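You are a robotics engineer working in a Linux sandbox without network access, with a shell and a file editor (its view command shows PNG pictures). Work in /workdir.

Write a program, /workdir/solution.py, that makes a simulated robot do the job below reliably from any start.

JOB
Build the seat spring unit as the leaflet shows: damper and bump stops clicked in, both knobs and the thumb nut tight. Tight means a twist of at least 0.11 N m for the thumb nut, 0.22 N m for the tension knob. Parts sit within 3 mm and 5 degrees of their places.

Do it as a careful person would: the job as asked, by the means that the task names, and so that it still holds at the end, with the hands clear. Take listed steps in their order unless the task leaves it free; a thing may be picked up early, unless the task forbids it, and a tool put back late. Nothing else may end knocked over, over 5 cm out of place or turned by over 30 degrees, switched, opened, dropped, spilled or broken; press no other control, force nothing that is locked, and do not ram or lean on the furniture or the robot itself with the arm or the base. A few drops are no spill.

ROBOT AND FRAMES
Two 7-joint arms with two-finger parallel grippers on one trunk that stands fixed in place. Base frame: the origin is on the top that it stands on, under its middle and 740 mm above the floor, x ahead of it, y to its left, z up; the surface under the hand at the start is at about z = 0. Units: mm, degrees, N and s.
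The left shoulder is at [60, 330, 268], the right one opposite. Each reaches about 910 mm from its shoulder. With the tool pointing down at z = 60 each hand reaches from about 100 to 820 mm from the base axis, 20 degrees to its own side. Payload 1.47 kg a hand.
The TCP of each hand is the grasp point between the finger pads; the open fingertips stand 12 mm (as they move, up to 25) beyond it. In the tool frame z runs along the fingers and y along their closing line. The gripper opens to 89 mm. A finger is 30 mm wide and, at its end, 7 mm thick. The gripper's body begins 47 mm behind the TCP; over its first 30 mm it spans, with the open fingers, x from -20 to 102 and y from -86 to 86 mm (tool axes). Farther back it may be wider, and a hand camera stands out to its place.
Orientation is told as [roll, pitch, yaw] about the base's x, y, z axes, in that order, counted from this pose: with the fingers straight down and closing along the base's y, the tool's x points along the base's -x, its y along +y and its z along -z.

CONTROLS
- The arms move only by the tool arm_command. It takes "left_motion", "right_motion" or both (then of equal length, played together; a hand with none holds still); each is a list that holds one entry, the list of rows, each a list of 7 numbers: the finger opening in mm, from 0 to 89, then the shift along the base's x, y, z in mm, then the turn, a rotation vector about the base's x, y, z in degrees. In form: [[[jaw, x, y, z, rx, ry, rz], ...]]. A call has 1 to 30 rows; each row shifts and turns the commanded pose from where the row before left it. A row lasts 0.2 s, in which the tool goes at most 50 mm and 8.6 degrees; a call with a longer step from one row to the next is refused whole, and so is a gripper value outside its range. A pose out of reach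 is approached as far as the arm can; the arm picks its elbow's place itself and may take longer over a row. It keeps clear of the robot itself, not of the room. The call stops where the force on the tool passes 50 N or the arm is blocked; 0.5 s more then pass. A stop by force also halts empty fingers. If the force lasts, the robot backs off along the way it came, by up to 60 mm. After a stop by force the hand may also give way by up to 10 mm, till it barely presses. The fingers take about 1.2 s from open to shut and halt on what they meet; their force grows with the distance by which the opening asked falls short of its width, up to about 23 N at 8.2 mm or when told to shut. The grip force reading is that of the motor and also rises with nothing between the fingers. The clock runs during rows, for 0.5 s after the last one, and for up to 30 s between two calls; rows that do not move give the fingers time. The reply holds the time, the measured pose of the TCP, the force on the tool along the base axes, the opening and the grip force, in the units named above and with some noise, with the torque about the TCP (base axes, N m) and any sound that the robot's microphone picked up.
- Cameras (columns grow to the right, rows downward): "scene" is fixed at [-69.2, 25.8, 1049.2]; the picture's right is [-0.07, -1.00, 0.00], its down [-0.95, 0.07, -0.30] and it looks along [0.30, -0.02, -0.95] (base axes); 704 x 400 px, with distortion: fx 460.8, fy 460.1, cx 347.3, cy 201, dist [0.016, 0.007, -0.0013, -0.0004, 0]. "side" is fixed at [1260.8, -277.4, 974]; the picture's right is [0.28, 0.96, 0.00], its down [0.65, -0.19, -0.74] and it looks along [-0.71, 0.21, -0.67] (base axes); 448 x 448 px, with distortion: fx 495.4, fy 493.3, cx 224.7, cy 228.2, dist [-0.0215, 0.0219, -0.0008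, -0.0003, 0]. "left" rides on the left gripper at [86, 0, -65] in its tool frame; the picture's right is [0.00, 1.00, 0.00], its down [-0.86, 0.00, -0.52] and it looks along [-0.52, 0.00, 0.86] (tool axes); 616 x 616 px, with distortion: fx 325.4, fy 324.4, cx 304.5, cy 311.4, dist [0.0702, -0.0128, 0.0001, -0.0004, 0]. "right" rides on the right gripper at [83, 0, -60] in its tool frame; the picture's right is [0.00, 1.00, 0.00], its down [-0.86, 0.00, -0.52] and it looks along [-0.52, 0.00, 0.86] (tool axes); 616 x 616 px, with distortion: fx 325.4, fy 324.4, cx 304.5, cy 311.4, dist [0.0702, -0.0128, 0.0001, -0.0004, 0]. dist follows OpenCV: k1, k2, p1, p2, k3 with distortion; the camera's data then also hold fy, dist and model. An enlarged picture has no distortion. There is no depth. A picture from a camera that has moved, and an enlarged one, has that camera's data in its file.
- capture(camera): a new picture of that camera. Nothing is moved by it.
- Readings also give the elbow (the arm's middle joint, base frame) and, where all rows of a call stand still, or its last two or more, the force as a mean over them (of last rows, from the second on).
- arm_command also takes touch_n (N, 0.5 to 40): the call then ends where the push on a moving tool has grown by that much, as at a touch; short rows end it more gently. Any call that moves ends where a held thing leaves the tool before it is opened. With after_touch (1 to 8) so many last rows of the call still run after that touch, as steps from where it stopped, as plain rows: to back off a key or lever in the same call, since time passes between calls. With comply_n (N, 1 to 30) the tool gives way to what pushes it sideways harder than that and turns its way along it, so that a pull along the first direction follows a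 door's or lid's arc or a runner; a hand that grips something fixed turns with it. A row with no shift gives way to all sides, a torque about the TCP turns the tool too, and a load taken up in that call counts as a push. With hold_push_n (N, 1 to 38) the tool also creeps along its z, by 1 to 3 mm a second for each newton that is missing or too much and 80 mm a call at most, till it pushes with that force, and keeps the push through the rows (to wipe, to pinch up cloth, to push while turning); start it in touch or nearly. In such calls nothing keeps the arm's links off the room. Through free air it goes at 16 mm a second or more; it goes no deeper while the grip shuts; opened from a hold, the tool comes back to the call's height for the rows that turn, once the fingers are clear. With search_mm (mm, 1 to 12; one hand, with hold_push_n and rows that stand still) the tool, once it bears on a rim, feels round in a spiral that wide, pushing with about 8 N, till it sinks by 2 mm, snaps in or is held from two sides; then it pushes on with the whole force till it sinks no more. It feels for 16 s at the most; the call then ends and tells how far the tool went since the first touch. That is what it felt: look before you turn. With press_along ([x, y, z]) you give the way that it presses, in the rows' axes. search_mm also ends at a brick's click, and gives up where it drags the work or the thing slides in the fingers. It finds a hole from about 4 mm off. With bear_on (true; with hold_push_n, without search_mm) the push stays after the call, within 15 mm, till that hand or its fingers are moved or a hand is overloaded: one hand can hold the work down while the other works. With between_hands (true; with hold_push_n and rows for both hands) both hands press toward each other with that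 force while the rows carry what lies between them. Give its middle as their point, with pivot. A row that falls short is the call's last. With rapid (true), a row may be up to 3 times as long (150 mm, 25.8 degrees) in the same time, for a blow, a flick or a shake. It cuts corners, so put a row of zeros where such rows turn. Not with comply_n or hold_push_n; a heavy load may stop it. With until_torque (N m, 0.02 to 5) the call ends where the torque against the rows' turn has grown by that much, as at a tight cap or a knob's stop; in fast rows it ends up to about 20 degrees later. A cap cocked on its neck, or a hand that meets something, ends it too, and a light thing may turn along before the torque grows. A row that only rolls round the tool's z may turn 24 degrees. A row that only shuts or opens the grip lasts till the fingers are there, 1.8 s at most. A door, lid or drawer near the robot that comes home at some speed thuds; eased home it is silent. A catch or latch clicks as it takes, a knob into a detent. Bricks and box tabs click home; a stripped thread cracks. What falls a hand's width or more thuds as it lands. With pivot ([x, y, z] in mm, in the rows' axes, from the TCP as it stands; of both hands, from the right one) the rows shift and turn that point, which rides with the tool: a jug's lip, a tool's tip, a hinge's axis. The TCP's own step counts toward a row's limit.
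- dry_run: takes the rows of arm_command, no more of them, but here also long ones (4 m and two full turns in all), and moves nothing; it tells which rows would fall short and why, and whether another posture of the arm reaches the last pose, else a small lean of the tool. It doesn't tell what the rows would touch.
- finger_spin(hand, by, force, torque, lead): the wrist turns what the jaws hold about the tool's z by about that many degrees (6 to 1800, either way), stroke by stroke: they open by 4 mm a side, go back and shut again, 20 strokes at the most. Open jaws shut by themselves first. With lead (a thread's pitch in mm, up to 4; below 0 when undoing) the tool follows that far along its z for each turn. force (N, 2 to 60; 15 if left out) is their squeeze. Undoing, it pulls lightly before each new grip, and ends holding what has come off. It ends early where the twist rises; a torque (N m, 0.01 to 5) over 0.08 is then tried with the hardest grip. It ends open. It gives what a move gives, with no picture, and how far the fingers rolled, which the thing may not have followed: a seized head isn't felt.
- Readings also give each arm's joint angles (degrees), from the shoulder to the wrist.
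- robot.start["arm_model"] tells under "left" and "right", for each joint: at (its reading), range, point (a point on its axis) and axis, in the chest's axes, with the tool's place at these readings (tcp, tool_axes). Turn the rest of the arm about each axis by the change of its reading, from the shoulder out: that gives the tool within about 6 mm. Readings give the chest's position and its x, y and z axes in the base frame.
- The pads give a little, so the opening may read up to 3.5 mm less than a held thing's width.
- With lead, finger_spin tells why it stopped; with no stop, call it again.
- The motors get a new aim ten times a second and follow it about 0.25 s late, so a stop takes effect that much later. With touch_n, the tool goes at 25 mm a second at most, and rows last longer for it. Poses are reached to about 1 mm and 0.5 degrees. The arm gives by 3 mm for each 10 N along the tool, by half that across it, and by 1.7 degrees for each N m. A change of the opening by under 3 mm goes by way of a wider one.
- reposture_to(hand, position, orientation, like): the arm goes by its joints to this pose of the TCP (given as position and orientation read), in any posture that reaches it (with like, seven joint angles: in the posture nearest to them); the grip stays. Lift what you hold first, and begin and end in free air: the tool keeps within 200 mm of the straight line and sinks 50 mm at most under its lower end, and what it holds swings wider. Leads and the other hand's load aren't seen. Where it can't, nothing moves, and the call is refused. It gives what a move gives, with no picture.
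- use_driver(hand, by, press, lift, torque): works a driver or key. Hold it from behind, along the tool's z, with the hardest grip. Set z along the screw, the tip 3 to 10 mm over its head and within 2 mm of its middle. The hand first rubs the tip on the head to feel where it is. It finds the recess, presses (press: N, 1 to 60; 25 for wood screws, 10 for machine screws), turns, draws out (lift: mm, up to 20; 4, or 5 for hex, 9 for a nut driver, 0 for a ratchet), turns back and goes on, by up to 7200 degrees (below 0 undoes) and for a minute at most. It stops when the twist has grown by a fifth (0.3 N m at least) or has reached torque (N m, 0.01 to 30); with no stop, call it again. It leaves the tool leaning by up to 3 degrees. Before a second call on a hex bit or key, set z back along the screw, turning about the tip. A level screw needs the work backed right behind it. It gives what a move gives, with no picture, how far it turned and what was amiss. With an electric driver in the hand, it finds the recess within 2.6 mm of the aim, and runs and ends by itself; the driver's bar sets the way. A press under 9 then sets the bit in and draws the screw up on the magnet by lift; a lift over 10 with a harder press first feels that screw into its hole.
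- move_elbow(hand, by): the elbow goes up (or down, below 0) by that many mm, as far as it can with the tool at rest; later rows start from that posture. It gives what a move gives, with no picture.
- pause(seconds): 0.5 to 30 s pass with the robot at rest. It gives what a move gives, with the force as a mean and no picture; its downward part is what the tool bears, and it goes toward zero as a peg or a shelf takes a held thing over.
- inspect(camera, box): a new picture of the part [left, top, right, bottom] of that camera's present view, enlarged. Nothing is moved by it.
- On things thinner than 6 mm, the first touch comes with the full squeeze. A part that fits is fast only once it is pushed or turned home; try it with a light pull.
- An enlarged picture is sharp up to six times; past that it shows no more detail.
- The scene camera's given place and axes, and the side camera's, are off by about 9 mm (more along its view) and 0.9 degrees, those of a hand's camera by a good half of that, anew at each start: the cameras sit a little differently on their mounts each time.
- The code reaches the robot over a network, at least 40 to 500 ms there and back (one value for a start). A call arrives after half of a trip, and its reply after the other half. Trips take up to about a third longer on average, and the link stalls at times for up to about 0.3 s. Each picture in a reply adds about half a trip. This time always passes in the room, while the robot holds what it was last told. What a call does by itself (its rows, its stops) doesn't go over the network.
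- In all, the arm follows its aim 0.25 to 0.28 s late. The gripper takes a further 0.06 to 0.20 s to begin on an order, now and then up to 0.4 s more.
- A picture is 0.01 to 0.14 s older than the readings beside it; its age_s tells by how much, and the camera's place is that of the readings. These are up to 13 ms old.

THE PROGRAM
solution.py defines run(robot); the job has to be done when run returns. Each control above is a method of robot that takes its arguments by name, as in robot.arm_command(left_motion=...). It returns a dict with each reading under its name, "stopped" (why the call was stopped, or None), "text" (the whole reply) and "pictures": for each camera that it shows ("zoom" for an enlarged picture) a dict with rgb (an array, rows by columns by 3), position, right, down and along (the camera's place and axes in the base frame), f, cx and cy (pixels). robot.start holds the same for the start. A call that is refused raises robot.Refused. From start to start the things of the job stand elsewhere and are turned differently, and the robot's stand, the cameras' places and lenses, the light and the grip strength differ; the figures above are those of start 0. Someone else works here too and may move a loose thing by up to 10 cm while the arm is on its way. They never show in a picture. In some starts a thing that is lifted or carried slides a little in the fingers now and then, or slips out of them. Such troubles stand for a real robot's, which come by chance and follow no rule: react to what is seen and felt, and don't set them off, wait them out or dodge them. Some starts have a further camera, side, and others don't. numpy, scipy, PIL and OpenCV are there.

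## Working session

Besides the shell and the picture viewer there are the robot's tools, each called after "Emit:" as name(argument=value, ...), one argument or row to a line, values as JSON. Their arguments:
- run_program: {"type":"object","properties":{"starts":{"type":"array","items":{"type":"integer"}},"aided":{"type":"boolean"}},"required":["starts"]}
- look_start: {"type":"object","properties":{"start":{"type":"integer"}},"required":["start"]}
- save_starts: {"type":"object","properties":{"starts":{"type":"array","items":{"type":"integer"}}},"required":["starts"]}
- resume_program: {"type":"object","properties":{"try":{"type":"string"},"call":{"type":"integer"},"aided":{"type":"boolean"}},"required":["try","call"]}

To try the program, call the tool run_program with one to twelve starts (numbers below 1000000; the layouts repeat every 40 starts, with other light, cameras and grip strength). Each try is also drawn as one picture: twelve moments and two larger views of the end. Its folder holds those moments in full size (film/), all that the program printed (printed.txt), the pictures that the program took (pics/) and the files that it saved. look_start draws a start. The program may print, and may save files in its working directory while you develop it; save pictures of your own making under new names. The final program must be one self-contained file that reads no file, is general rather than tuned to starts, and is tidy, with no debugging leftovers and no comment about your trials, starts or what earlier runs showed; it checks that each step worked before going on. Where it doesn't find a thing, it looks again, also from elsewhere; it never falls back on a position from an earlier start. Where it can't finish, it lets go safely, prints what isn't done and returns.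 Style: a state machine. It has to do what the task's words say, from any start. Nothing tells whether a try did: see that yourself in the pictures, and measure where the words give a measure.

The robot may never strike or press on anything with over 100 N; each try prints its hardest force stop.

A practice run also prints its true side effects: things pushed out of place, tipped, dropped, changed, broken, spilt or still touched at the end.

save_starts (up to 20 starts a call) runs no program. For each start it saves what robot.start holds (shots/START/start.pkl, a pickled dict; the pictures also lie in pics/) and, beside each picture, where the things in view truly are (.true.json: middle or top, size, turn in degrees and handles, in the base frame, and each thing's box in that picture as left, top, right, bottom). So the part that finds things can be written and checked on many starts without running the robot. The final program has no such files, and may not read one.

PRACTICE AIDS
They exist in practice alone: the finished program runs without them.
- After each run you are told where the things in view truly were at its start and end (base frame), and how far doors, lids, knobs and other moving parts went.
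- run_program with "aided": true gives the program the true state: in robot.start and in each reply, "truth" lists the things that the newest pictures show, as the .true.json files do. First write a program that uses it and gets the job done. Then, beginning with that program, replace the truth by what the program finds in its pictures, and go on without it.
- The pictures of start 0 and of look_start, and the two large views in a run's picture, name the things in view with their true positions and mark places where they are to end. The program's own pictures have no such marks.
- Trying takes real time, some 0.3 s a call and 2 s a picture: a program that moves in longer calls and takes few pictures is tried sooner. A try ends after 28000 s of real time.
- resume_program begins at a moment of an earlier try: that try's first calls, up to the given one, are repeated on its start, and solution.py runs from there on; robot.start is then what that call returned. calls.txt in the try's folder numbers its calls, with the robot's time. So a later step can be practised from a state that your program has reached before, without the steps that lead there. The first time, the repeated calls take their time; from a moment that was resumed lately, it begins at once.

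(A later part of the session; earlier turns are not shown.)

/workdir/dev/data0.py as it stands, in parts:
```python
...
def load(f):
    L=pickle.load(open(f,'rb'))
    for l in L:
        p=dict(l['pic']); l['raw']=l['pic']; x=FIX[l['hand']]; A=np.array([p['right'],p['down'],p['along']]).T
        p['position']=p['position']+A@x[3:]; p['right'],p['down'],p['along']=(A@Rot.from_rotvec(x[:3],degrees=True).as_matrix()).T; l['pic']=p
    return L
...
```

```bash
cd /workdir && cat src/a_head.py src/b_shapes.py src/c_parts.py src/d_view.py
```

```text
"""Builds the seat spring unit with two arms, as a state machine.

Lengths are in mm, angles in degrees, forces in N; poses are 4x4 matrices in the base frame.
"""
import itertools
from dataclasses import dataclass, field

import cv2
import numpy as np
from scipy.spatial.transform import Rotation

HANDS = ("left", "right")
X, Y, Z = np.eye(3)


class Trouble(Exception):
    """A step did not work out; the state machine decides how to go on."""


# ---------------------------------------------------------------- poses

def unit(v):
    return v / np.maximum(np.linalg.norm(v, axis=-1, keepdims=True), 1e-9)


def pose(place=(0, 0, 0), turn=(0, 0, 0)):
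    """The pose with this place and this rotation vector."""
    m = np.eye(4)
    m[:3, :3] = cv2.Rodrigues(np.radians(np.array(turn, float)))[0]
    m[:3, 3] = place
    return m


def apply(m, points):
    return np.asarray(points) @ m[:3, :3].T + m[:3, 3]


def inverse(m):
    return np.linalg.inv(m)


def shifted(m, by):
    return pose(by) @ m


def turn_between(a, b):
    """The rotation vector, in base axes, that turns pose a into pose b."""
    return Rotation.from_matrix(b[:3, :3] @ a[:3, :3].T).as_rotvec(degrees=True)


def angle_between(u, v):
    return float(np.degrees(np.arccos(np.clip(unit(u) @ unit(v), -1, 1))))


def bearing(v):
    return float(np.degrees(np.arctan2(v[1], v[0])))


def wrap(angle, period=360):
    return (angle + period / 2) % period - period / 2


def tool_pose(place, yaw, pitch=0.0, roll=0.0):
    """The tool pose for an orientation as the robot tells it."""
    m = pose(place)
    m[:3, :3] = Rotation.from_euler("xyz", [roll, pitch, yaw], degrees=True).as_matrix() * [-1, 1, -1]
    return m


# ---------------------------------------------------------------- solids

def polygon_distance(corners, points):
    """Signed distance of 2-D points from a polygon, below 0 inside."""
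    side = np.roll(corners, -1, 0) - corners
    dx, dy = points[:, :1] - corners[:, 0], points[:, 1:] - corners[:, 1]
    share = np.clip((dx * side[:, 0] + dy * side[:, 1]) / (side ** 2).sum(1), 0, 1)
    gap = np.sqrt(((dx - share * side[:, 0]) ** 2 + (dy - share * side[:, 1]) ** 2).min(1))
    straddles = (dy >= 0) != (dy >= side[:, 1])
    crosses = straddles & ((dx * side[:, 1] - dy * side[:, 0] < 0) == (side[:, 1] > 0))
    return np.where(crosses.sum(1) % 2, -gap, gap)


def circle(radius, x=0.0, count=32):
    a = np.arange(count) * 2 * np.pi / count
    return np.c_[x + radius * np.cos(a), radius * np.sin(a)]


def plate(length, width, corner=0.0):
    """The anticlockwise outline of a rectangle, with its corners cut off."""
    x, y = length / 2, width / 2
    half = [(x, -y + corner), (x, y - corner), (x - corner, y), (-x + corner, y)] if corner else [(x, -y), (x, y)]
    return np.r_[half, -np.array(half)]


def line_points(a, b, step):
    count = int(np.ceil(np.linalg.norm(b - a) / step))
    share = (np.arange(count)[:, None] + 0.5) / count
    return np.c_[a + share * (b - a), np.tile(unit(b - a), (count, 1))]


class Turned:
    """A solid of revolution, from its anticlockwise (radius, height) profile, with its axis at x."""

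    def __init__(self, profile, x=0.0, sides=True):
        self.profile, self.origin, self.sides = np.array(profile, float), x * X, sides
        self.run = np.roll(self.profile, -1, 0) - self.profile
        self.normals = unit(self.run[:, ::-1] * [1, -1])
        (_, bottom), (radius, top) = self.profile.min(0), self.profile.max(0)
        self.low, self.high = np.array([x - radius, -radius, bottom]), np.array([x + radius, radius, top])
        self.section = self.profile.copy()
        self.section[self.profile[:, 0] == 0, 0] = -radius

    def distance(self, points):
        p = points - self.origin
        return polygon_distance(self.section, np.c_[np.hypot(p[:, 0], p[:, 1]), p[:, 2]])

    def edges(self, eye, step):
        """Points with their tangents on the rims and flanks that an eye at this place may see."""
        eye = eye - self.origin
        far, toward = np.hypot(*eye[:2]) + 1e-6, np.arctan2(eye[1], eye[0])
        found = []
        for k, (r, h) in enumerate(self.profile):
            if r == 0:
                continue
            count = max(12, int(2 * np.pi * r / step))
            a = (np.arange(count) + 0.5) * 2 * np.pi / count
            facing = self.normals[[k - 1, k]] @ np.array([far * np.cos(a) - r, np.full(count, eye[2] - h)])
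            a = a[(facing > 0).any(0)] + toward
            found.append(np.c_[r * np.cos(a), r * np.sin(a), h + 0 * a, -np.sin(a), np.cos(a), 0 * a])
            out, up = self.normals[k]
            grazing = (out * r - up * (eye[2] - h)) / (out * far) if out > 0.05 else 2
            if abs(grazing) < 1 and self.sides:
                for a in toward + np.array([-1, 1]) * np.arccos(grazing):
                    lift = np.array([[np.cos(a), np.sin(a), 0], Z])
                    found.append(line_points(self.profile[k] @ lift, (self.profile[k] + self.run[k]) @ lift, step))
        return np.vstack(found) + np.r_[self.origin, 0, 0, 0]


class Slab:
    """A flat solid between two heights: an anticlockwise outline, less the holes in it."""

    def __init__(self, outline, bottom, top, holes=()):
        self.outline, self.holes = np.array(outline, float), holes
        self.low, self.high = np.r_[self.outline.min(0), bottom], np.r_[self.outline.max(0), top]

    def distance(self, points):
        flat = polygon_distance(self.outline, points[:, :2])
        for hole in self.holes:
            flat = np.maximum(flat, -polygon_distance(hole, points[:, :2]))
        both = np.c_[flat, np.maximum(self.low[2] - points[:, 2], points[:, 2] - self.high[2])]
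        return np.linalg.norm(np.maximum(both, 0), axis=1) + np.minimum(both.max(1), 0)

    def edges(self, eye, step):
        found = []
        for ring in (self.outline, *(hole[::-1] for hole in self.holes)):
            closed = np.r_[ring, ring[:1]]
            run = np.diff(closed, axis=0)
            length = np.r_[0, np.cumsum(np.linalg.norm(run, axis=1))]
            count = max(12, int(length[-1] / step))
            at = (np.arange(count) + 0.5) * length[-1] / count
            flat = np.c_[np.interp(at, length, closed[:, 0]), np.interp(at, length, closed[:, 1])]
            way = unit(run)[np.searchsorted(length, at) - 1]
            wall_seen = ((eye[:2] - flat) * way[:, ::-1]) @ [1, -1] > 0
            for height, face_seen in ((self.low[2], eye[2] < self.low[2]), (self.high[2], eye[2] > self.high[2])):
                found.append(np.c_[flat, height + 0 * at, way, 0 * at][wall_seen | face_seen])
        return np.vstack(found)


class Shape:
    """Solids that form one rigid thing."""

    def __init__(self, *solids):
        self.solids = solids
        self.low, self.high = np.min([s.low for s in solids], 0), np.max([s.high for s in solids], 0)
        self.middle, self.radius = (self.low + self.high) / 2, np.linalg.norm(self.high - self.low) / 2
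        self.corners = np.array(list(itertools.product(*zip(self.low, self.high))))

    def distance(self, points, limit):
        """Signed distance of the points from the shape; it is not worked out beyond the limit."""
        gap = np.full(len(points), float(limit))
        for solid in self.solids:
            near = np.flatnonzero(((points > solid.low - limit) & (points < solid.high + limit)).all(1))
            if len(near):
                gap[near] = np.minimum(gap[near], solid.distance(points[near]))
        return gap

    def hides(self, points, eye):
        """Which of the points this shape hides from the eye."""
        steps = np.cumsum(np.linspace(0.5, 4.5, 64))
        samples = points[:, None] + steps[:, None] * unit(eye - points)[:, None]
        inside = self.distance(samples.reshape(-1, 3), 0).reshape(len(points), -1) < -0.12
        return (inside & (steps < np.linalg.norm(eye - points, axis=1)[:, None])).any(1)

    def edges(self, eye, step):
        found = np.vstack([solid.edges(eye, step) for solid in self.solids])
        return found[~self.hides(found[:, :3], eye)]


# ---------------------------------------------------------------- the things of the job

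PLATE_TOP, POST_X, POST_TOP, STOP_X = 12, 100, 127, 48
POST = [(0, PLATE_TOP), (5, PLATE_TOP), (5, POST_TOP - 1.5), (4, POST_TOP), (0, POST_TOP)]
BASE = Shape(Slab(plate(280, 100, 12), 0, PLATE_TOP, [circle(4.5, STOP_X), circle(4.5, -STOP_X)]),
             Turned(POST, POST_X), Turned(POST, -POST_X),
             Turned([(13.5, PLATE_TOP), (19, PLATE_TOP), (19, 26), (15.5, 26), (13.5, 24)]))

# ---------------------------------------------------------------- pictures

class View:
    """A picture with its camera; `fix` is the true camera's pose in the frame of the given one."""

    def __init__(self, picture, fix=np.eye(4)):
        self.rgb = np.ascontiguousarray(picture["rgb"])
        self.given = pose(picture["position"])
        self.given[:3, :3] = Rotation.from_matrix(
            np.array([picture["right"], picture["down"], picture["along"]]).T).as_matrix()
        self.pose = self.given @ fix
        self.focal = np.array([picture["f"], picture.get("fy", picture["f"])])
        self.centre = np.array([picture["cx"], picture["cy"]]) - 0.5
        self.dist = np.array(picture.get("dist", np.zeros(5)), float)
        self.size = np.array(self.rgb.shape[1::-1])
        self.blurred = {}

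    @property
    def eye(self):
        return self.pose[:3, 3]

    def pixels(self, local):
        """Where points, given in the camera's frame, lie in the picture."""
        x, y = np.moveaxis(np.clip(local[..., :2] / np.maximum(local[..., 2:], 1e-3), -1.6, 1.6), -1, 0)
        k1, k2, p1, p2, k3 = self.dist
        r = x * x + y * y
        gain = 1 + r * (k1 + r * (k2 + r * k3))
        bent = [x * gain + 2 * p1 * x * y + p2 * (r + 2 * x * x), y * gain + p1 * (r + 2 * y * y) + 2 * p2 * x * y]
        return np.stack(bent, -1) * self.focal + self.centre

    def project(self, points):
        return self.pixels(apply(inverse(self.pose), points))

    def shows(self, pixels, margin=1):
        return ((pixels >= margin) & (pixels <= self.size - 1 - margin)).all(-1)

    def rays(self, pixels):
        matrix = np.array([[self.focal[0], 0, self.centre[0]], [0, self.focal[1], self.centre[1]], [0, 0, 1]])
        flat = cv2.undistortPoints(np.array(pixels, float).reshape(-1, 1, 2), matrix, self.dist)[:, 0]
        return unit(np.c_[flat, np.ones(len(flat))] @ self.pose[:3, :3].T)

    def on_level(self, pixels, height):
        """The points at this height that the pixels show."""
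        rays = self.rays(pixels)
        return self.eye + rays * ((height - self.eye[2]) / np.minimum(rays[:, 2:], -0.05))

    def scale(self, point):
        """Pixels per mm at this point."""
        return self.focal[0] / max(apply(inverse(self.pose), point)[2], 20)

    def sample(self, pixels, blur):
        """The picture's colours at these pixels, on a scale that makes dark and bright edges alike."""
        blur = 2 ** (round(2 * np.log2(max(blur, 0.7))) / 2)
        if blur not in self.blurred:
            self.blurred[blur] = np.log(cv2.GaussianBlur(self.rgb.astype(np.float32), (0, 0), blur) + 40)
        grid = np.asarray(pixels, np.float32).reshape(len(pixels), -1, 2)
        colours = cv2.remap(self.blurred[blur], grid, None, cv2.INTER_LINEAR, borderMode=cv2.BORDER_REPLICATE)
        return colours.reshape(*pixels.shape[:-1], 3)


class Outline:
    """The edges that a shape shows in one view, and the picture's edges that answer to them."""

    def __init__(self, view, shape, place, screens=(), step=None):
        self.view = view
        self.scale = view.scale(apply(place, shape.middle))
        edges = shape.edges(apply(inverse(place), view.eye), step or max(shape.radius / 45, 1.5 / self.scale))
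        points = apply(place, edges[:, :3])
        pixels = view.project(points)
        along = view.project(points + 0.2 * edges[:, 3:] @ place[:3, :3].T) - pixels
        keep = view.shows(pixels, 3)
        for screen, at in screens:
            back = inverse(at)
            if keep.any():
                keep[keep] = ~screen.hides(apply(back, points[keep]), apply(back, view.eye))
        self.share_seen = keep.mean() if len(keep) else 0.0
        self.points, self.pixels, self.normals = edges[keep, :3], pixels[keep], unit(along[keep, ::-1] * [1, -1])

    def contrast(self, pixels, blur):
        """How strongly the colour changes across the model's edges, if they lay at these pixels (0 to 1)."""
        across = self.normals[:, None] * max(blur, 0.8)
        change = self.view.sample(pixels + across, blur) - self.view.sample(pixels - across, blur)
        change = np.linalg.norm(change, axis=-1)
        return change / (change + 0.2)

    def best_shift(self, reach):
        """The shift in the picture, of up to so many mm, that lays the outline on the most edges."""
        shift, span = np.zeros(2), reach * self.scale
        while True:
            pitch = max(span / 10, 0.5)
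            steps = np.arange(-span, span + 1e-6, pitch)
            tries = shift + np.stack(np.meshgrid(steps, steps), -1).reshape(-1, 2)
            shift = tries[self.contrast(self.pixels[:, None] + tries, 0.6 * pitch).mean(0).argmax()]
            span = 2 * pitch
            if pitch < max(0.3 * self.scale, 0.6):
                return shift

    def match(self, reach):
        """Finds for each point the likeliest edge within so many mm; gives its offset and its strength."""
        span = max(reach * self.scale, 2.5)
        steps = np.linspace(-span, span, 25)
        blur = max(span / 10, 0.1 * self.scale)
        strength = self.contrast(self.pixels[:, None] + steps[:, None] * self.normals[:, None], blur)
        before, here, after = strength[:, :-2], strength[:, 1:-1], strength[:, 2:]
        worth = here * (here >= before) * (here > after) * np.exp(-1.5 * (steps[1:-1] / span) ** 2)
        best = np.arange(len(worth)), worth.argmax(1)
        bend = np.minimum(before[best] - 2 * here[best] + after[best], -1e-6)
        nudge = np.clip(0.5 * (before[best] - after[best]) / bend, -0.5, 0.5)
        return steps[1:-1][best[1]] + nudge * (steps[1] - steps[0]), here[best] * (worth[best] > 0)


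def align(views, model, start, spread, reaches, screens=lambda view: ()):
    """Fits parameters so that the model's edges lie on those in the views.

    model(x, view) gives the shape, its pose and the camera's pose. `spread` tells how far each parameter may be
    from its start. Gives the parameters and how well the edges are borne out, from 0 to 1.
    """
    start, spread = np.array(start, float), np.array(spread, float)
    x, support = start.copy(), 0.0
    for reach in reaches:
        found = []
        for view in views:
            shape, place, view.pose = model(x, view)
            outline = Outline(view, shape, place, screens(view))
            if len(outline.points) >= 8:
                found.append((outline, *outline.match(reach)))
        if not found:
            return x, 0.0

        def misses(x):
            parts = []
            for outline, offset, _ in found:
                _, place, camera = model(x, outline.view)
                pixels = outline.view.pixels(apply(inverse(camera) @ place, outline.points))
                parts.append((((pixels - outline.pixels) * outline.normals).sum(1) - offset) / outline.scale)
            return np.concatenate(parts)

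        strength = np.concatenate([s for _, _, s in found])
        grain = np.concatenate([np.full(len(s), 0.08 + 0.3 / o.scale) for o, _, s in found])
        miss = misses(x)
        slopes = np.stack([(misses(x + 1e-3 * d) - miss) / 1e-3 for d in np.diag(spread)], 1)
        change = np.zeros(len(x))
        for width in np.geomspace(1, 0.25, 6) * reach:
            left = miss + slopes @ change
            weight = strength ** 2 / (1 + (left / np.maximum(width, grain)) ** 2) ** 2 / grain ** 2
            change = -np.linalg.solve((slopes.T * weight) @ slopes + np.eye(len(x)),
                                      (slopes.T * weight) @ miss + (x - start) / spread)
        x = x + change * spread
        support = float(np.mean((abs(miss + slopes @ change) < 2.5 * grain) * np.minimum(strength / 0.25, 1)))
    return x, support
```

```bash
cd /workdir && cat dev/kin.py dev/lib0.py dev/e3.py dev/data0.py dev/dims.py dev/e_cal.py dev/rect.py dev/mont.py
```

```text
import numpy as np
def rodrigues(axis, angle):
    x,y,z=axis
    K=np.array([[0,-z,y],[z,0,-x],[-y,x,0.]])
    a=np.asarray(angle)[...,None,None]
    return np.eye(3)+np.sin(a)*K+(1-np.cos(a))*(K@K)
class Kin:
    def __init__(s,m,chest):
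        s.at=np.radians(m['at']); s.rng=np.radians(m['range']); s.pt=np.array(m['point'])+chest
        s.ax=np.array(m['axis']); s.ax/=np.linalg.norm(s.ax,axis=1)[:,None]
        s.tcp=np.array(m['tcp'])+chest; s.R=np.array(m['tool_axes']).T
    def fk(s,q):
        q=np.atleast_2d(q); n=len(q); R=np.tile(np.eye(3),(n,1,1)); t=np.zeros((n,3)); P=[];A=[]
        for j in range(7):
            P.append(R@s.pt[j]+t); A.append(R@s.ax[j])
            R=R@rodrigues(s.ax[j],q[:,j]-s.at[j]); t=P[-1]-R@s.pt[j]
        return R@s.tcp+t,R@s.R,np.stack(P,1),np.stack(A,1)
    def ik(s,p,R,q0,iters=40):
        from scipy.spatial.transform import Rotation as Rot
        q=np.array(np.atleast_2d(q0),float); p=np.atleast_2d(p)
        for _ in range(iters):
            t,Rq,P,A=s.fk(q)
            e=np.c_[(p-t)/300,Rot.from_matrix(R@Rq.transpose(0,2,1)).as_rotvec(),-0.02*q[:,2]]
            J=np.zeros((len(q),7,7)); J[:,:3]=np.cross(A,t[:,None]-P).transpose(0,2,1)/300; J[:,3:6]=A.transpose(0,2,1); J[:,6,2]=0.02
            d=np.linalg.solve(J.transpose(0,2,1)@J+1e-4*np.eye(7),(J.transpose(0,2,1)@e[...,None]))[...,0]
            q=np.clip(q+d*np.minimum(1,0.4/np.abs(d).max(1,keepdims=True)),s.rng[:,0],s.rng[:,1])
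        return q,np.linalg.norm(e[:,:6],axis=1)*300
import numpy as np, pickle, time
from scipy.spatial.transform import Rotation as Rot
R0=np.diag([-1.,1.,-1.])
def Rm(yaw,pitch=0,roll=0): return Rot.from_euler('xyz',[roll,pitch,yaw],degrees=True).as_matrix()@R0
class B:
    def __init__(s,robot):
        s.r=robot; s.last=robot.start; s.jaw={'left':89,'right':89}; s.log=[]; s.yw={'left':0,'right':0}; s.K={h:Kin(robot.start['arm_model'][h],np.array([0,0,268.])) for h in('left','right')}
    def call(s,name,**k):
        r=getattr(s.r,name)(**k)
        if 'left_position' in r: s.last=r
        return r
    def pose(s,h):
        o=s.last[h+'_orientation']; return np.array(s.last[h+'_position']),Rm(o[2],o[1],o[0])
    def yaw(s,h):
        y=s.last[h+'_orientation'][2]; return y+360*round((s.yw[h]-y)/360)
    def go(s,h,p,yaw=None,pitch=None,jaw=None,step=45,hold=0,**k):
        p0,Ra=s.pose(h); y0=s.yaw(h); t0=s.last[h+'_orientation'][1]
        yaw=y0 if yaw is None else yaw; pitch=t0 if pitch is None else pitch
        if jaw is not None: s.jaw[h]=jaw
        p=np.array(p,float); s.yw[h]=yaw
        n=int(max(1,np.ceil(np.linalg.norm(p-p0)/step),np.ceil(np.hypot(yaw-y0,pitch-t0)/8)))
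        rows=[]
        for i in range(1,n+1):
            Rb=Rm(y0+(yaw-y0)*i/n,t0+(pitch-t0)*i/n)
            rows.append([s.jaw[h],*((p-p0)/n),*Rot.from_matrix(Rb@Ra.T).as_rotvec(degrees=True)]); Ra=Rb
        rows+=[[s.jaw[h],0,0,0,0,0,0]]*hold
        for i in range(0,len(rows),30):
            r=s.call('arm_command',**{h+'_motion':[[[float(v) for v in x] for x in rows[i:i+30]]]},**k)
            if r['stopped']: print('STOP',r['stopped']); break
        print(h,'goal',np.round(p,1),yaw,pitch,'->',r[h+'_position'],r[h+'_orientation'],r[h+'_ft_force'],r[h+'_width'],r[h+'_finger_force'],r[h+'_joint angles'],r['clock'])
        return r
    def shot(s,h,tag,target=None,size=None):
        if target is None:
            r=s.call('capture',camera=h); p=r['pictures'][h]
        else:
            P,R=s.pose(h); c=P+R@np.array([86,0,-65] if h=='left' else [83,0,-60])
            A=R@np.array([[0,1,0],[-.856,0,-.517],[-.517,0,.856]]).T
            q=(np.array(target)-c)@A; u=304.5+325.4*q[0]/q[2]; v=311.4+325.4*q[1]/q[2]; w=max(52,325*size/q[2]/2)
            r=s.call('inspect',camera=h,box=[int(max(0,u-w)),int(max(0,v-w)),int(min(616,u+w)),int(min(616,v+w))]); p=r['pictures']['zoom']
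        s.log.append(dict(tag=tag,hand=h,pic=p,read={k:v for k,v in r.items() if k!='pictures'},last={k:v for k,v in s.last.items() if k!='pictures'}))
        return r
    def view(s,h,target,yaw,pitch,dist,off=0):
        R=Rm(yaw,pitch); a=R@np.array([-.517,0,.856])
        c=np.array(target)-dist*a
        return c-R@np.array([86,0,-65])
    def save(s): pickle.dump(s.log,open('log.pkl','wb'))
    def rep(s,h,p,yaw,pitch=0):
        sg=1 if h=='left' else -1; az=np.degrees(np.arctan2(p[1]-330*sg,p[0]-60))
        q0=np.radians([-sg*az,0,0,120,0,60,sg*(yaw-az)-180]); q,e=s.K[h].ik(p,Rm(yaw,pitch),q0); s.yw[h]=yaw
        try: r=s.call('reposture_to',hand=h,position=[float(v) for v in p],orientation=[0,pitch,(yaw+180)%360-180],like=[float(v) for v in np.degrees(q[0])])
        except s.r.Refused as x: print('refused',x,np.degrees(q[0]).round(),e); return
        print(h,'REP',np.round(p),yaw,pitch,np.degrees(q[0]).round(),e.round(1),'->',r[h+'_position'],r[h+'_orientation'],r[h+'_joint angles'],r['clock'],r['stopped'])
def run(robot):
    b=B(robot); h='right'
    b.rep('right',[430,-200,250],-90)
    def c(rows,**k):
        r=b.call('arm_command',right_motion=[[[89]+list(x) for x in rows]],**k); print(rows[0],len(rows),r['right_position'],r['right_orientation'],r['clock'])
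    z=[0,0,0,0,0,0]
    for i in range(3): c([z])
    for i in range(8): c([[0.2,0,0,0,0,0]])
    for i in range(5): c([[-0.2,0,0,0,0,0]])
    for i in range(3):
        c([[0,0,-20,0,0,0]]*3); c([z]); c([[0,0,20,0,0,0]]*3)
    for i in range(5): c([[0,0,0,0.1,0,0]])
    for i in range(6): c([[0,0,-2,0,0,0]]*2)
    for i in range(3): r=b.call('pause',seconds=0.5); print(r['right_position'],r['right_orientation'])
    r=robot.dry_run(right_motion=[[[89,600,0,0,0,0,0]]]); print(r)
    r=robot.dry_run(right_motion=[[[89,-330,-100,-150,0,0,0]]]); print(r['text'])
    r=robot.dry_run(right_motion=[[[89,-380,200,-150,0,0,0]]]); print(r['text'])
    r=robot.dry_run(right_motion=[[[89,0,330,80,0,0,0]]]); print(r['text'])
    r=robot.dry_run(right_motion=[[[89,0,30,0,0,0,0]]]); print(r['text'])
import sys; sys.path.insert(0,'/workdir/dev')
from rect import *
from scipy.spatial.transform import Rotation as Rot
FIX={'left':np.array([.19,.27,-.09,-7.24,2.02,8.92]),'right':np.array([.16,.41,-.11,-1.54,-1.23,-18.86])}
def load(f):
    L=pickle.load(open(f,'rb'))
    for l in L:
        p=dict(l['pic']); l['raw']=l['pic']; x=FIX[l['hand']]; A=np.array([p['right'],p['down'],p['along']]).T
        p['position']=p['position']+A@x[3:]; p['right'],p['down'],p['along']=(A@Rot.from_rotvec(x[:3],degrees=True).as_matrix()).T; l['pic']=p
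    return L
L=load('/workdir/runs/005_start0/log.pkl'); M=load('/workdir/runs/004_start0/log.pkl')
X,Y,Z=np.eye(3)
def side(l,c,ur,vr,k,g):
    p=l['pic']; d=np.array(c)-p['position']; d[2]=0; d/=np.linalg.norm(d)
    return rect(p,[c[0],c[1],0],np.cross(d,Z),Z,ur,vr,k,g)
import sys; sys.path.insert(0,'/workdir/dev')
from data0 import L,M,hcat,vcat
for f in('a_head','b_shapes','d_view'): exec(open(f'/workdir/src/{f}.py').read())
from scipy.optimize import least_squares
np.set_printoptions(precision=2,suppress=True,linewidth=200)
def draw(v,shape,place,k=1,crop=True,size=430):
    o=Outline(v,shape,place); im=(255*(v.rgb[...,::-1]/255.)**.7).astype(np.uint8); lo=np.maximum(o.pixels.min(0)-15,0).astype(int); hi=np.minimum(o.pixels.max(0)+15,v.size).astype(int)
    im=im[lo[1]:hi[1],lo[0]:hi[0]]; k=size/max(im.shape[:2]); im=cv2.resize(im,None,fx=k,fy=k,interpolation=cv2.INTER_CUBIC)
    for p in (o.pixels-lo+.5)*k-.5: cv2.circle(im,(int(p[0]*16),int(p[1]*16)),10,(255,0,255),-1,cv2.LINE_AA,4)
    return im
def fitdims(name,make,d0,items,reaches=(2,1.2,.8,.5,.4)):
    """items: list of (pic, pose); each view has own xy shift"""
    V=[View(l['pic']) for l,_ in items]; P=[p for _,p in items]; d=np.array(d0,float)
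    for i,v in enumerate(V):
        o=Outline(v,make(*d),P[i]); c=apply(P[i],make(*d).middle); P[i]=shifted(P[i],v.on_level([v.project(c)+o.best_shift(4)],c[2])[0]-c)
    for reach in reaches:
        for i,v in enumerate(V):
            sh=make(*d); f=lambda x:shifted(P[i],[x[0],x[1],0])@pose(turn=[0,0,x[2]])
            x,s=align([v],lambda x,v:(sh,f(x),v.pose),[0,0,0],[3,3,3 if any(isinstance(q,Slab) for q in sh.solids) else 1e-3],[reach]); P[i]=f(x)
        J=[];E=[];Wt=[]
        from scipy.spatial import cKDTree
        for i,v in enumerate(V):
            o=Outline(v,make(*d),P[i]); off,st=o.match(reach); eye=apply(inverse(P[i]),v.eye); cols=[]
            def allp(dd): return np.vstack([q.edges(eye,0.25) for q in make(*dd).solids])
            for k in range(len(d)):
                e=allp(d+0.1*np.eye(len(d))[k]); j=cKDTree(e[:,:3]).query(o.points)[1]; q=e[j,:3]+e[j,3:]*((o.points-e[j,:3])*e[j,3:]).sum(1,keepdims=True)
                cols.append(np.clip(((v.project(apply(P[i],q))-o.pixels)*o.normals).sum(1)/o.scale/0.1,-2,2))
            ex=np.zeros((len(off),2*len(V)))
            for k in(0,1): ex[:,2*i+k]=((v.project(apply(P[i],o.points)+np.eye(3)[k]*.1)-o.pixels)*o.normals).sum(1)/o.scale/.1
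            J.append(np.c_[np.array(cols).T,ex]); E.append(off/o.scale); Wt.append(st**2)
        J=np.vstack(J);E=np.concatenate(E);Wt=np.concatenate(Wt); c=np.zeros(J.shape[1])
        for it in range(8):
            w=Wt/(1+((J@c-E)/(reach/2.5))**2)**2; c=np.linalg.solve((J.T*w)@J+.3*np.eye(len(c)),(J.T*w)@E)
        d=d+c[:len(d)]
        for i in range(len(V)): P[i]=shifted(P[i],[*c[len(d)+2*i:len(d)+2*i+2],0])
    print(name,d,'med',np.median(abs(J@c-E)).round(3),[ (p[:2,3].round(1).tolist()) for p in P])
    return [draw(v,make(*d),p) for v,p in zip(V,P)]
def star(r,a): 
    t=np.arange(48)*2*np.pi/48; return (r+a*np.cos(6*t))[:,None]*np.c_[np.cos(t),np.sin(t)]
if __name__=='__main__':
    A=lambda x,y,yaw=0:pose([x,y,0],[0,0,yaw])
    def base(zt,c,hx,hr,px,pr,ph,ro,ri,rh,ch):
        post=[(0,zt),(pr,zt),(pr,ph-1.5),(pr-1,ph),(0,ph)]
        return Shape(Slab(plate(280,100,c),0,zt,[circle(hr,hx),circle(hr,-hx)]),Turned(post,px),Turned(post,-px),Turned([(ri,zt),(ro,zt),(ro,rh),(ri+ch,rh),(ri,rh-ch)]))
    ims=fitdims('base',base,[12,12,48,4.5,100,5,127,19,13.5,26,1.5],[(l,A(302,52,90)) for l in(M[30],M[21],M[29],M[20],M[32],*L[0:20:2])])[:3]
    ims+=fitdims('cup',lambda a,b,c,d,e,f,g:Shape(Turned([(g,0),(25,0),(25,a),(b,a),(b,c),(d,e),(g,e)])),[4,15,16,12,19,0,5.7],[(M[25],A(489,364)),(M[23],A(200,239))])[:1]
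    ims+=fitdims('bush',lambda a,b,c,d,e,f,g:Shape(Turned([(g,0),(a,0),(a,b),(c,b),(c,d),(e,f),(g,f)])),[10,12,15,26.5,13.5,28,5.5],[(L[25],A(239,-263)),(M[14],A(268,-121)),(M[16],A(239,-263))])[:2]
    ims+=fitdims('stop',lambda a,b,c,d,e,f,g,h:Shape(Turned([(0,0),(a,0),(a,b),(c,b),(c,d),(e,f),(g,h),(0,h)])),[3.8,7,12,28,8.5,44.5,6,47],[(L[26],A(330,-134)),(M[15],A(330,-134))])
    ims+=fitdims('nut',lambda a,b,c,d,g:Shape(Turned([(g,0),(a,0),(a,b),(c,b),(c,d),(g,d)])),[9,5,14,17,4.2],[(L[23],A(584,-281)),(M[6],A(584,-281)),(M[12],A(584,-281))])[:1]
    ims+=fitdims('buffer',lambda a,b,c,d,g,h:Shape(Turned([(g,0),(c,0),(a,d-b),(a,b),(c,d),(h,d),(g,d-1)])),[14,10.5,12.5,12,4.5,5.5],[(M[7],A(505,-249)),(M[11],A(505,-249))])[:1]
    ims+=fitdims('damper',lambda a,b,c,d,e,f,g,h,i,j:Shape(Turned([(0,18),(a,18),(a,b),(c,d),(e,d),(e,f),(g,f),(g,h),(i,h),(i,j-1.2),(i-1,j),(0,j)])),[13,52,10,55,5,73,9,76.5,4,110],[(L[21],A(396,-355)),(L[20],A(396,-355)),(M[1],A(396,-355))])[:1]
    ims+=fitdims('spring',lambda a,b,c:Shape(Turned([(a,0),(b,0),(b,c),(a,c)])),[16,22,72],[(M[27],A(428,201))])
    ims+=fitdims('knob',lambda a,b,c,d,e,f,g,h:Shape(Turned([(g,0),(a,0),(a,b),(g,b)]),Slab(star(c,d),b,e),Turned([(g,e),(f,e),(f-3,h),(g,h)])),[10,8,21,1.5,21,18,5.7,23],[(L[22],A(418,-449,-4)),(M[4],A(418,-449,-4))])
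    R=pose([134,-19,22],[0,0,83])@pose(turn=[-24,0,0])@pose([0,0,-12])
    boss=lambda x,t,r,i,h:Turned([(i,t),(r,t),(r,h),(i,h)],x)
    ims+=fitdims('bracket',lambda t,c,hr,cr,bx,br,bi,bh:Shape(Slab(plate(256,48,c),0,t,[circle(hr,100),circle(hr,-100),circle(cr)]),boss(bx,t,br,bi,bh),boss(-bx,t,br,bi,bh)),[6,11,10.5,4.7,48,9,4,24],[(M[18],R)])
    cv2.imwrite('/workdir/pics/m.png',vcat([hcat(ims[i:i+5]) for i in range(0,len(ims),5)]))
import sys; sys.path.insert(0,'/workdir/dev')
from data0 import L,M,pickle
for f in('a_head','b_shapes','c_parts','d_view'): exec(open(f'/workdir/src/{f}.py').read())
np.set_printoptions(precision=2,suppress=True,linewidth=200)
import time
for h in HANDS:
  for mode in('cam','tcp'):
    V=[]
    for l in L[:20]+M:
        if l['hand']!=h or l['tag'] not in('base','socket'): continue
        v=View(l['raw']); r=l['last']
        if mode=='tcp': v.given[:3,3]=r[h+'_position']+v.given[:3,:3]@(np.array([[0,1,0],[-.856,0,-.517],[-.517,0,.856]])@([86,0,-65] if h=='left' else [83,0,-60]))
        V.append(v)
    t=time.time()
    f=lambda x,v:(BASE,pose([302+x[0],52+x[1],x[2]],[0,0,90+x[3]]),v.given@pose(x[4:7],x[7:10]))
    x,s=align(V,f,np.zeros(10),[10,10,1,3,10,10,15,1,1,1],[14,12,10,8,8,5,5,3,2,1,.6,.5]); print(h,mode,x,s,time.time()-t)
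    D=[]
    for v in V:
        _,P,C=f(x,v); d,s=align([v],lambda y,v:(BASE,shifted(P,[y[0],y[1],0])@pose(turn=[0,0,y[2]]),C),[0,0,0],[2,2,1],[1,.6]); D.append(d)
    print(np.array(D).T)
import numpy as np,cv2,pickle,sys
sys.path.insert(0,'/workdir/dev')
from lib0 import Rm
def proj(p,X):
    A=np.array([p['right'],p['down'],p['along']]); q=(np.asarray(X)-p['position'])@A.T
    x=q[...,0]/q[...,2]; y=q[...,1]/q[...,2]
    if 'dist' in p:
        k1,k2,p1,p2,k3=p['dist']; r=x*x+y*y; g=1+k1*r+k2*r*r
        x,y=x*g+2*p1*x*y+p2*(r+2*x*x),y*g+p1*(r+2*y*y)+2*p2*x*y
    return np.stack([p['cx']+p['f']*x,p['cy']+p.get('fy',p['f'])*y],-1)
def rect(p,o,u,v,ur,vr,k,grid=10):
    U,V=np.meshgrid(np.arange(ur[0],ur[1],1/k),np.arange(vr[1],vr[0],-1/k))
    m=proj(p,np.array(o)+U[...,None]*u+V[...,None]*v).astype(np.float32)
    im=cv2.remap(np.ascontiguousarray(p['rgb'][...,::-1]),m[...,0],m[...,1],cv2.INTER_LINEAR)
    im=(255*(im/255.)**0.7).astype(np.uint8)
    if grid:
        ov=im.copy()
        for a in range(int(np.ceil(ur[0]/grid))*grid,int(ur[1]),grid):
            x=int((a-ur[0])*k); cv2.line(ov,(x,0),(x,9999),(0,0,255) if a==0 else (255,200,0),1); cv2.putText(im,str(a),(x-8,10),0,0.35,(255,0,255)); cv2.putText(ov,str(a),(x-8,10),0,0.35,(255,0,255))
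        for a in range(int(np.ceil(vr[0]/grid))*grid,int(vr[1]),grid):
            y=int((vr[1]-a)*k); cv2.line(ov,(0,y),(9999,y),(0,0,255) if a==0 else (255,200,0),1); cv2.putText(im,str(a),(0,y+3),0,0.35,(255,0,255)); cv2.putText(ov,str(a),(0,y+3),0,0.35,(255,0,255))
        im=cv2.addWeighted(im,.6,ov,.4,0)
    return im
def hcat(l):
    H=max(i.shape[0] for i in l); return np.hstack([np.pad(i,((0,H-i.shape[0]),(0,4),(0,0))) for i in l])
def vcat(l):
    H=max(i.shape[1] for i in l); return np.vstack([np.pad(i,((0,4),(0,H-i.shape[1]),(0,0))) for i in l])
import pickle,sys,cv2,numpy as np
def mont(ims,cols,size,labels=None):
    rows=(len(ims)+cols-1)//cols
    W=np.zeros((rows*size,cols*size,3),np.uint8)
    for i,im in enumerate(ims):
        k=size/max(im.shape[:2]); t=cv2.resize(im,None,fx=k,fy=k,interpolation=cv2.INTER_AREA if k<1 else cv2.INTER_CUBIC)[:size,:size]
        y,x=(i//cols)*size,(i%cols)*size
        W[y:y+t.shape[0],x:x+t.shape[1]]=t
        if labels: cv2.putText(W,str(labels[i]),(x+3,y+15),0,0.5,(255,0,255),1)
    return W
if __name__=='__main__':
    L=pickle.load(open(sys.argv[1],'rb')); cols,size=int(sys.argv[2]),int(sys.argv[3])
    idx=[int(a) for a in sys.argv[4:]] or range(len(L))
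    cv2.imwrite('/workdir/pics/m.png',mont([L[i]['pic']['rgb'][...,::-1] for i in idx],cols,size,[f"{i} {L[i]['tag']}" for i in idx]))
```

View /workdir/start0/pics/000_scene.png

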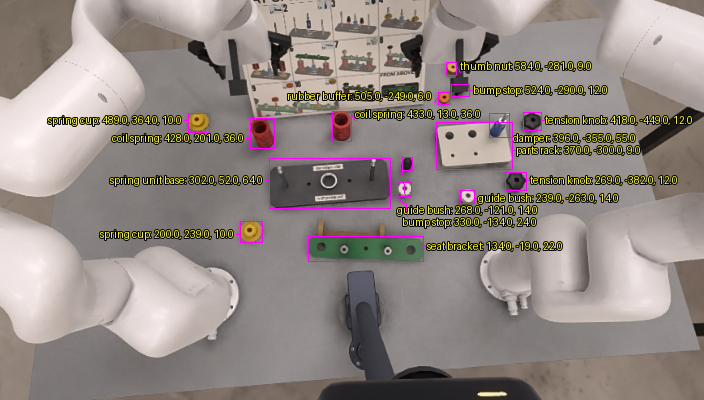

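View /workdir/pics/layouts.png

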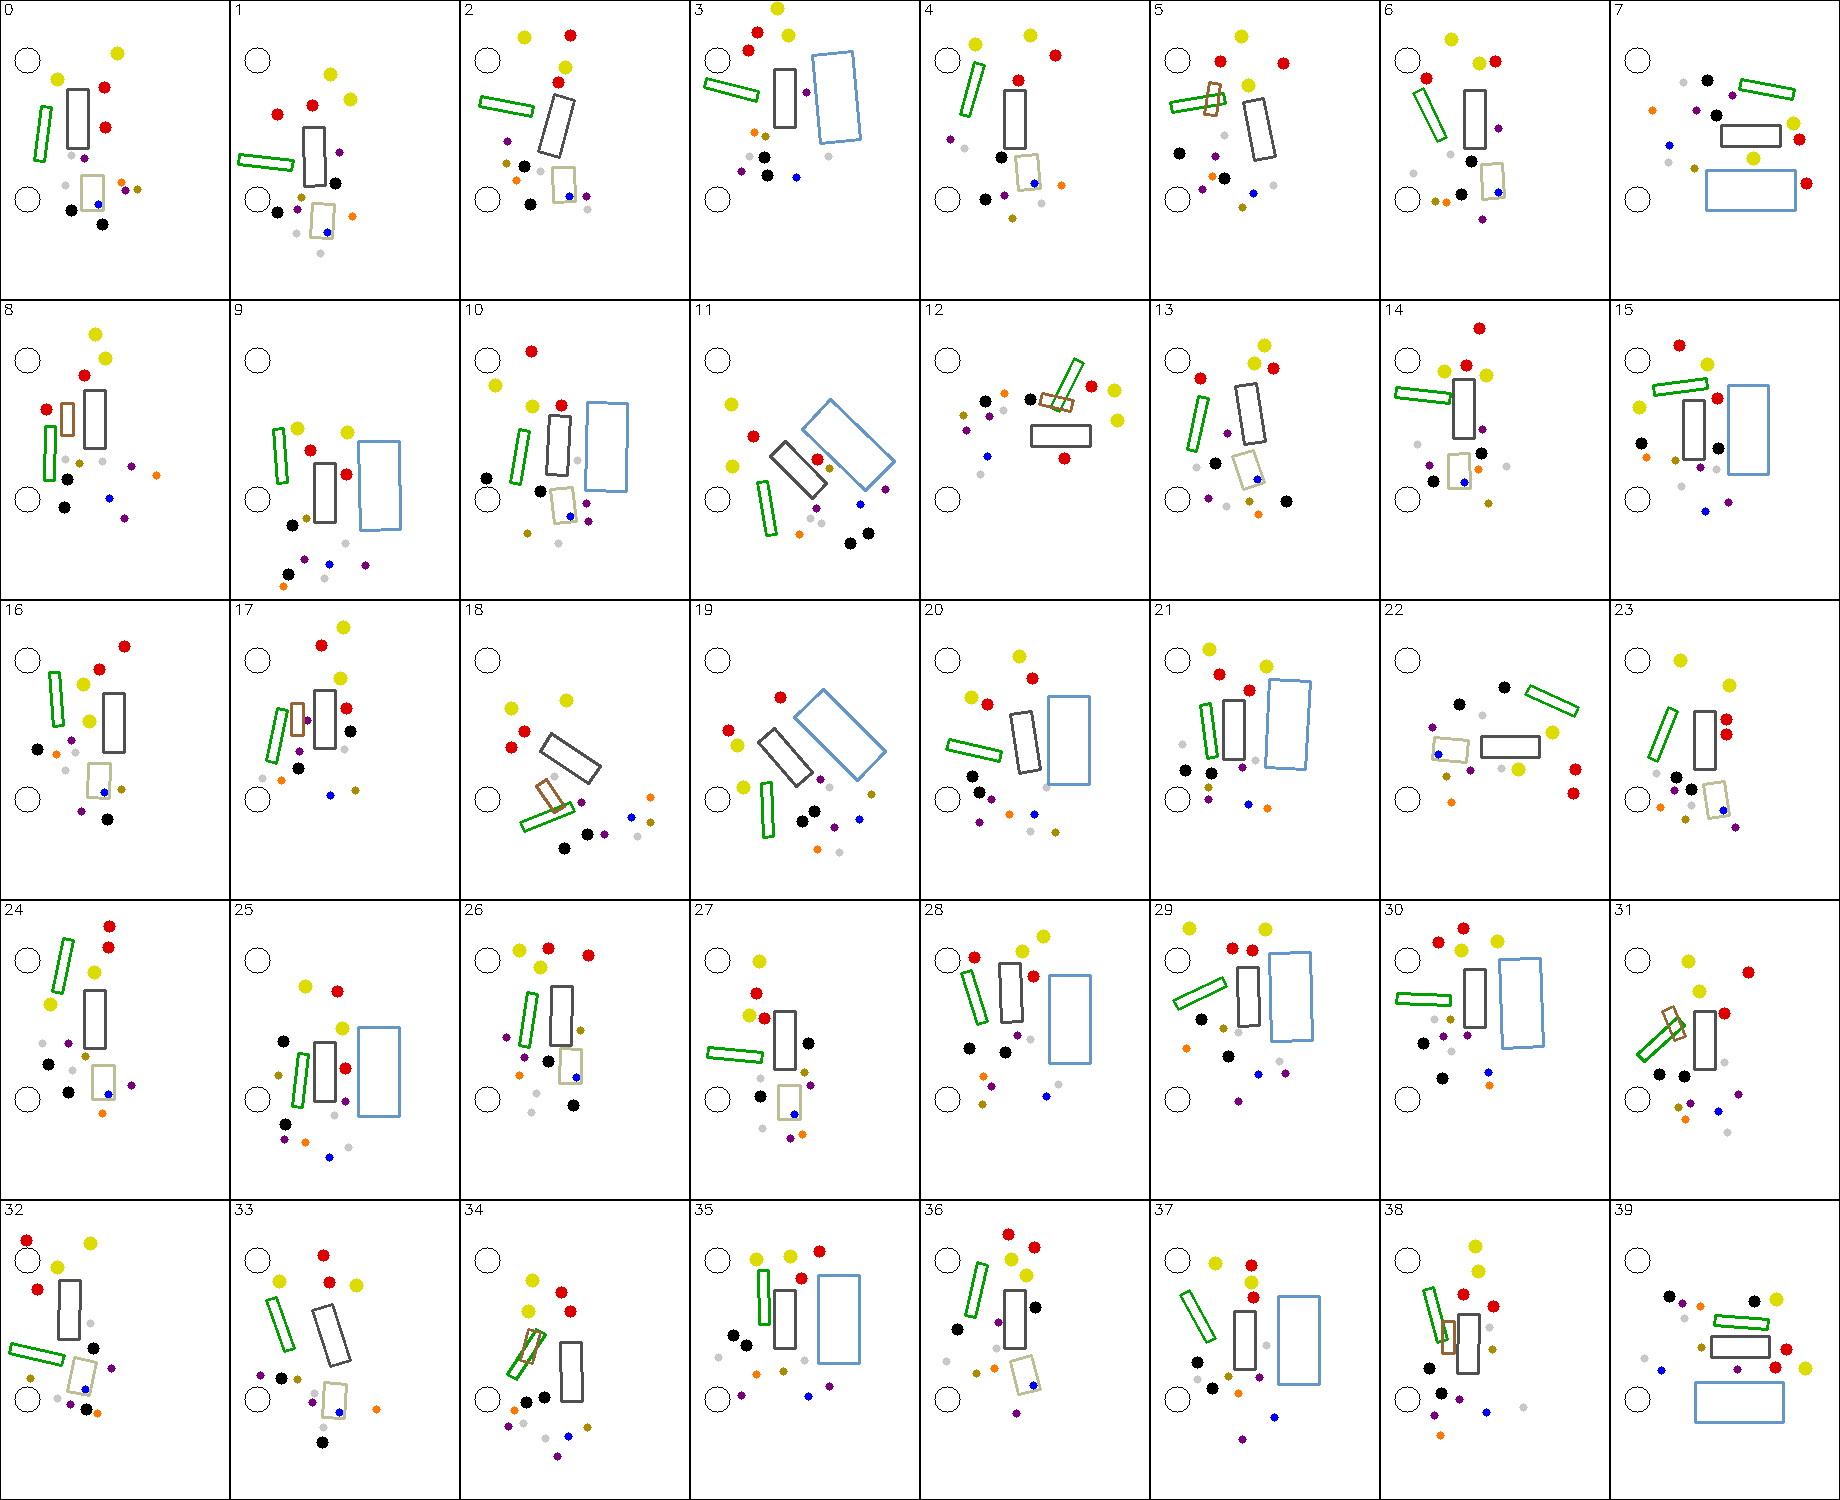

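```bash
cd /workdir && python -c "
import pickle,json
T=pickle.load(open('truth_all.pkl','rb'))
print(type(T),len(T))
for t in T[0]: print(t)
s=pickle.load(open('shots/0/start.pkl','rb'))
print(s.keys()); print(s['text'][:2500]); print(s['arm_model']['left']); print({k:v for k,v in s['pictures']['left'].items() if k!='rgb'})
"; cat runs/005_start0/calls.txt | head -20; ls shots/1 shots/1/pics
```

```text
<class 'dict'> 40
{'name': 'spring unit base', 'centre': [302.0, 52.0, 64.0], 'size': [280.0, 100.0, 127.0], 'yaw': 90.0, 'tilt': 0, 'foot_top_z': [0.0, 127.0], 'box': [-20, -12, 333, 117]}
{'name': 'seat bracket', 'centre': [134.0, -19.0, 22.0], 'size': [256.0, 48.0, 24.0], 'yaw': 83.0, 'tilt': 24, 'foot_top_z': [0.0, 45.0]}
{'name': 'rubber buffer', 'centre': [505.0, -249.0, 6.0], 'size': [28.0, 27.0, 12.0], 'yaw': 134.0, 'tilt': 0, 'foot_top_z': [0.0, 12.0]}
{'name': 'spring cup', 'centre': [200.0, 239.0, 10.0], 'size': [50.0, 50.0, 19.0], 'yaw': 157.0, 'tilt': 0, 'foot_top_z': [0.0, 19.0]}
{'name': 'coil spring', 'centre': [428.0, 201.0, 36.0], 'size': [44.0, 44.0, 72.0], 'yaw': 98.0, 'tilt': 0, 'foot_top_z': [0.0, 72.0], 'box': [312, 180, 364, 244]}
{'name': 'guide bush', 'centre': [268.0, -121.0, 14.0], 'size': [30.0, 29.0, 28.0], 'yaw': 3.0, 'tilt': 0, 'foot_top_z': [0.0, 28.0]}
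{'name': 'spring cup', 'centre': [489.0, 364.0, 10.0], 'size': [50.0, 50.0, 19.0], 'yaw': 79.0, 'tilt': 0, 'foot_top_z': [0.0, 19.0], 'box': [447, 233, 495, 276]}
{'name': 'coil spring', 'centre': [433.0, 13.0, 36.0], 'size': [44.0, 44.0, 72.0], 'yaw': -11.0, 'tilt': 0, 'foot_top_z': [0.0, 72.0], 'box': [99, 181, 180, 248]}
{'name': 'guide bush', 'centre': [239.0, -263.0, 14.0], 'size': [30.0, 29.0, 28.0], 'yaw': 116.0, 'tilt': 0, 'foot_top_z': [0.0, 28.0]}
{'name': 'damper', 'centre': [396.0, -355.0, 55.0], 'size': [26.0, 26.0, 110.0], 'yaw': -90.0, 'tilt': 0, 'foot_top_z': [0.0, 110.0]}
{'name': 'thumb nut', 'centre': [584.0, -281.0, 9.0], 'size': [28.0, 28.0, 17.0], 'yaw': -35.0, 'tilt': 0, 'foot_top_z': [0.0, 17.0]}
{'name': 'bump stop', 'centre': [330.0, -134.0, 24.0], 'size': [24.0, 24.0, 47.0], 'yaw': 73.0, 'tilt': 0, 'foot_top_z': [0.0, 47.0]}
{'name': 'tension knob', 'centre': [418.0, -449.0, 12.0], 'size': [39.0, 45.0, 23.0], 'yaw': -94.0, 'tilt': 0, 'foot_top_z': [0.0, 23.0]}
{'name': 'bump stop', 'centre': [524.0, -290.0, 12.0], 'size': [24.0, 24.0, 47.0], 'yaw': 25.0, 'tilt': 90, 'foot_top_z': [-3.0, 26.0]}
{'name': 'tension knob', 'centre': [269.0, -382.0, 12.0], 'size': [39.0, 45.0, 23.0], 'yaw': -65.0, 'tilt': 0, 'foot_top_z': [0.0, 23.0]}
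{'name': 'parts rack', 'centre': [370.0, -300.0, 9.0], 'size': [164.0, 104.0, 18.0], 'yaw': -90.0, 'tilt': 0, 'foot_top_z': [0.0, 18.0]}
dict_keys(['stopped', 'text', 'clock', 'left_position', 'left_orientation', 'left_ft_force', 'left_torque', 'left_width', 'left_finger_force', 'left_joint angles', 'left_elbow', 'right_position', 'right_orientation', 'right_ft_force', 'right_torque', 'right_width', 'right_finger_force', 'right_joint angles', 'right_elbow', 'chest position', 'chest axes', 'pictures', 'arm_model'])
clock: 0.0
left_position: [428.0, 176.0, 307.3]
left_orientation: [0.0, 0.0, 0.0]
left_ft_force: [-0.2, -0.9, -0.2]
left_torque: [0.04, -0.03, -0.02]
left_width: 88.7
left_finger_force: 0.1
left_joint angles: [39.5, -16.2, -14.6, 120.0, -4.2, 75.7, -153.6]
left_elbow: [44.9, 363.0, 564.3]
right_position: [424.8, -183.7, 272.0]
right_orientation: [0.0, 0.0, 0.0]
right_ft_force: [0.1, 0.1, -0.1]
right_torque: [0.03, -0.02, -0.01]
right_width: 89.0
right_finger_force: 0.1
right_joint angles: [81.6, -27.4, -50.3, 125.4, -21.6, 74.1, -139.1]
right_elbow: [83.3, -440.7, 546.1]
chest position: [0.0, 0.1, 268.0]
chest axes: [[1.0, -0.0002, 0.0], [0.0002, 1.0, 0.0], [0.0, 0.0, 1.0]]
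{'at': [39.47, -16.16, -14.63, 119.96, -4.16, 75.74, -153.59], 'range': [[-175.0, 175.0], [-116.0, 118.0], [-175.0, 175.0], [-3.0, 181.0], [-175.0, 175.0], [-95.0, 178.0], [-175.0, 175.0]], 'point': [[60.0, 330.0, 0.0], [60.0, 330.0, 0.0], [-3.0, 381.8, 281.5], [43.1, 361.1, 295.6], [359.9, 209.9, 286.1], [359.9, 209.9, 286.1], [428.0, 176.1, 189.1]], 'axis': [[0.0, 0.0, -1.0], [0.6357, 0.7719, 0.0], [0.2149, -0.177, -0.9605], [0.4279, 0.9011, -0.0703], [-0.8679, 0.4313, 0.2464], [0.4451, 0.8955, 0.0], [0.0, 0.0, 1.0]], 'slides': [False, False, False, False, False, False, False], 'tcp': [428.0, 176.1, 39.3], 'tool_axes': [[-1.0, 0.0002, 0.0], [0.0002, 1.0, 0.0], [0.0, 0.0, -1.0]]}
{'position': array([341.9, 175.2, 372.7]), 'right': array([-4.e-04,  1.e+00, -1.e-03]), 'down': array([8.561e-01, 8.000e-04, 5.168e-01]), 'along': array([ 5.168e-01, -6.000e-04, -8.561e-01]), 'f': 325.4, 'cx': 304.5, 'cy': 311.4, 'fy': 324.4, 'dist': array([ 0.0702, -0.0128,  0.0001, -0.0004,  0.    ]), 'model': 'radial', 'age_s': 0.033}
1 2.5 s reposture_to
2 4.5 s reposture_to
3 5.5 s arm_command
4 8.8 s arm_command
5 10.0 s arm_command
6 10.1 s inspect
7 10.2 s capture
8 11.1 s arm_command
9 13.3 s arm_command
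10 14.7 s arm_command
11 14.8 s inspect
12 14.9 s capture
13 15.8 s arm_command
14 18.1 s arm_command
15 19.3 s arm_command
16 19.4 s inspect
17 19.6 s capture
18 20.7 s arm_command
19 22.9 s arm_command
20 24.1 s arm_command
shots/1:
pics
start.pkl

shots/1/pics:
000_left.json
000_left.png
000_left.true.json
000_right.json
000_right.png
000_right.true.json
000_scene.json
000_scene.png
000_scene.true.json
000_side.json
000_side.png
000_side.true.json
```

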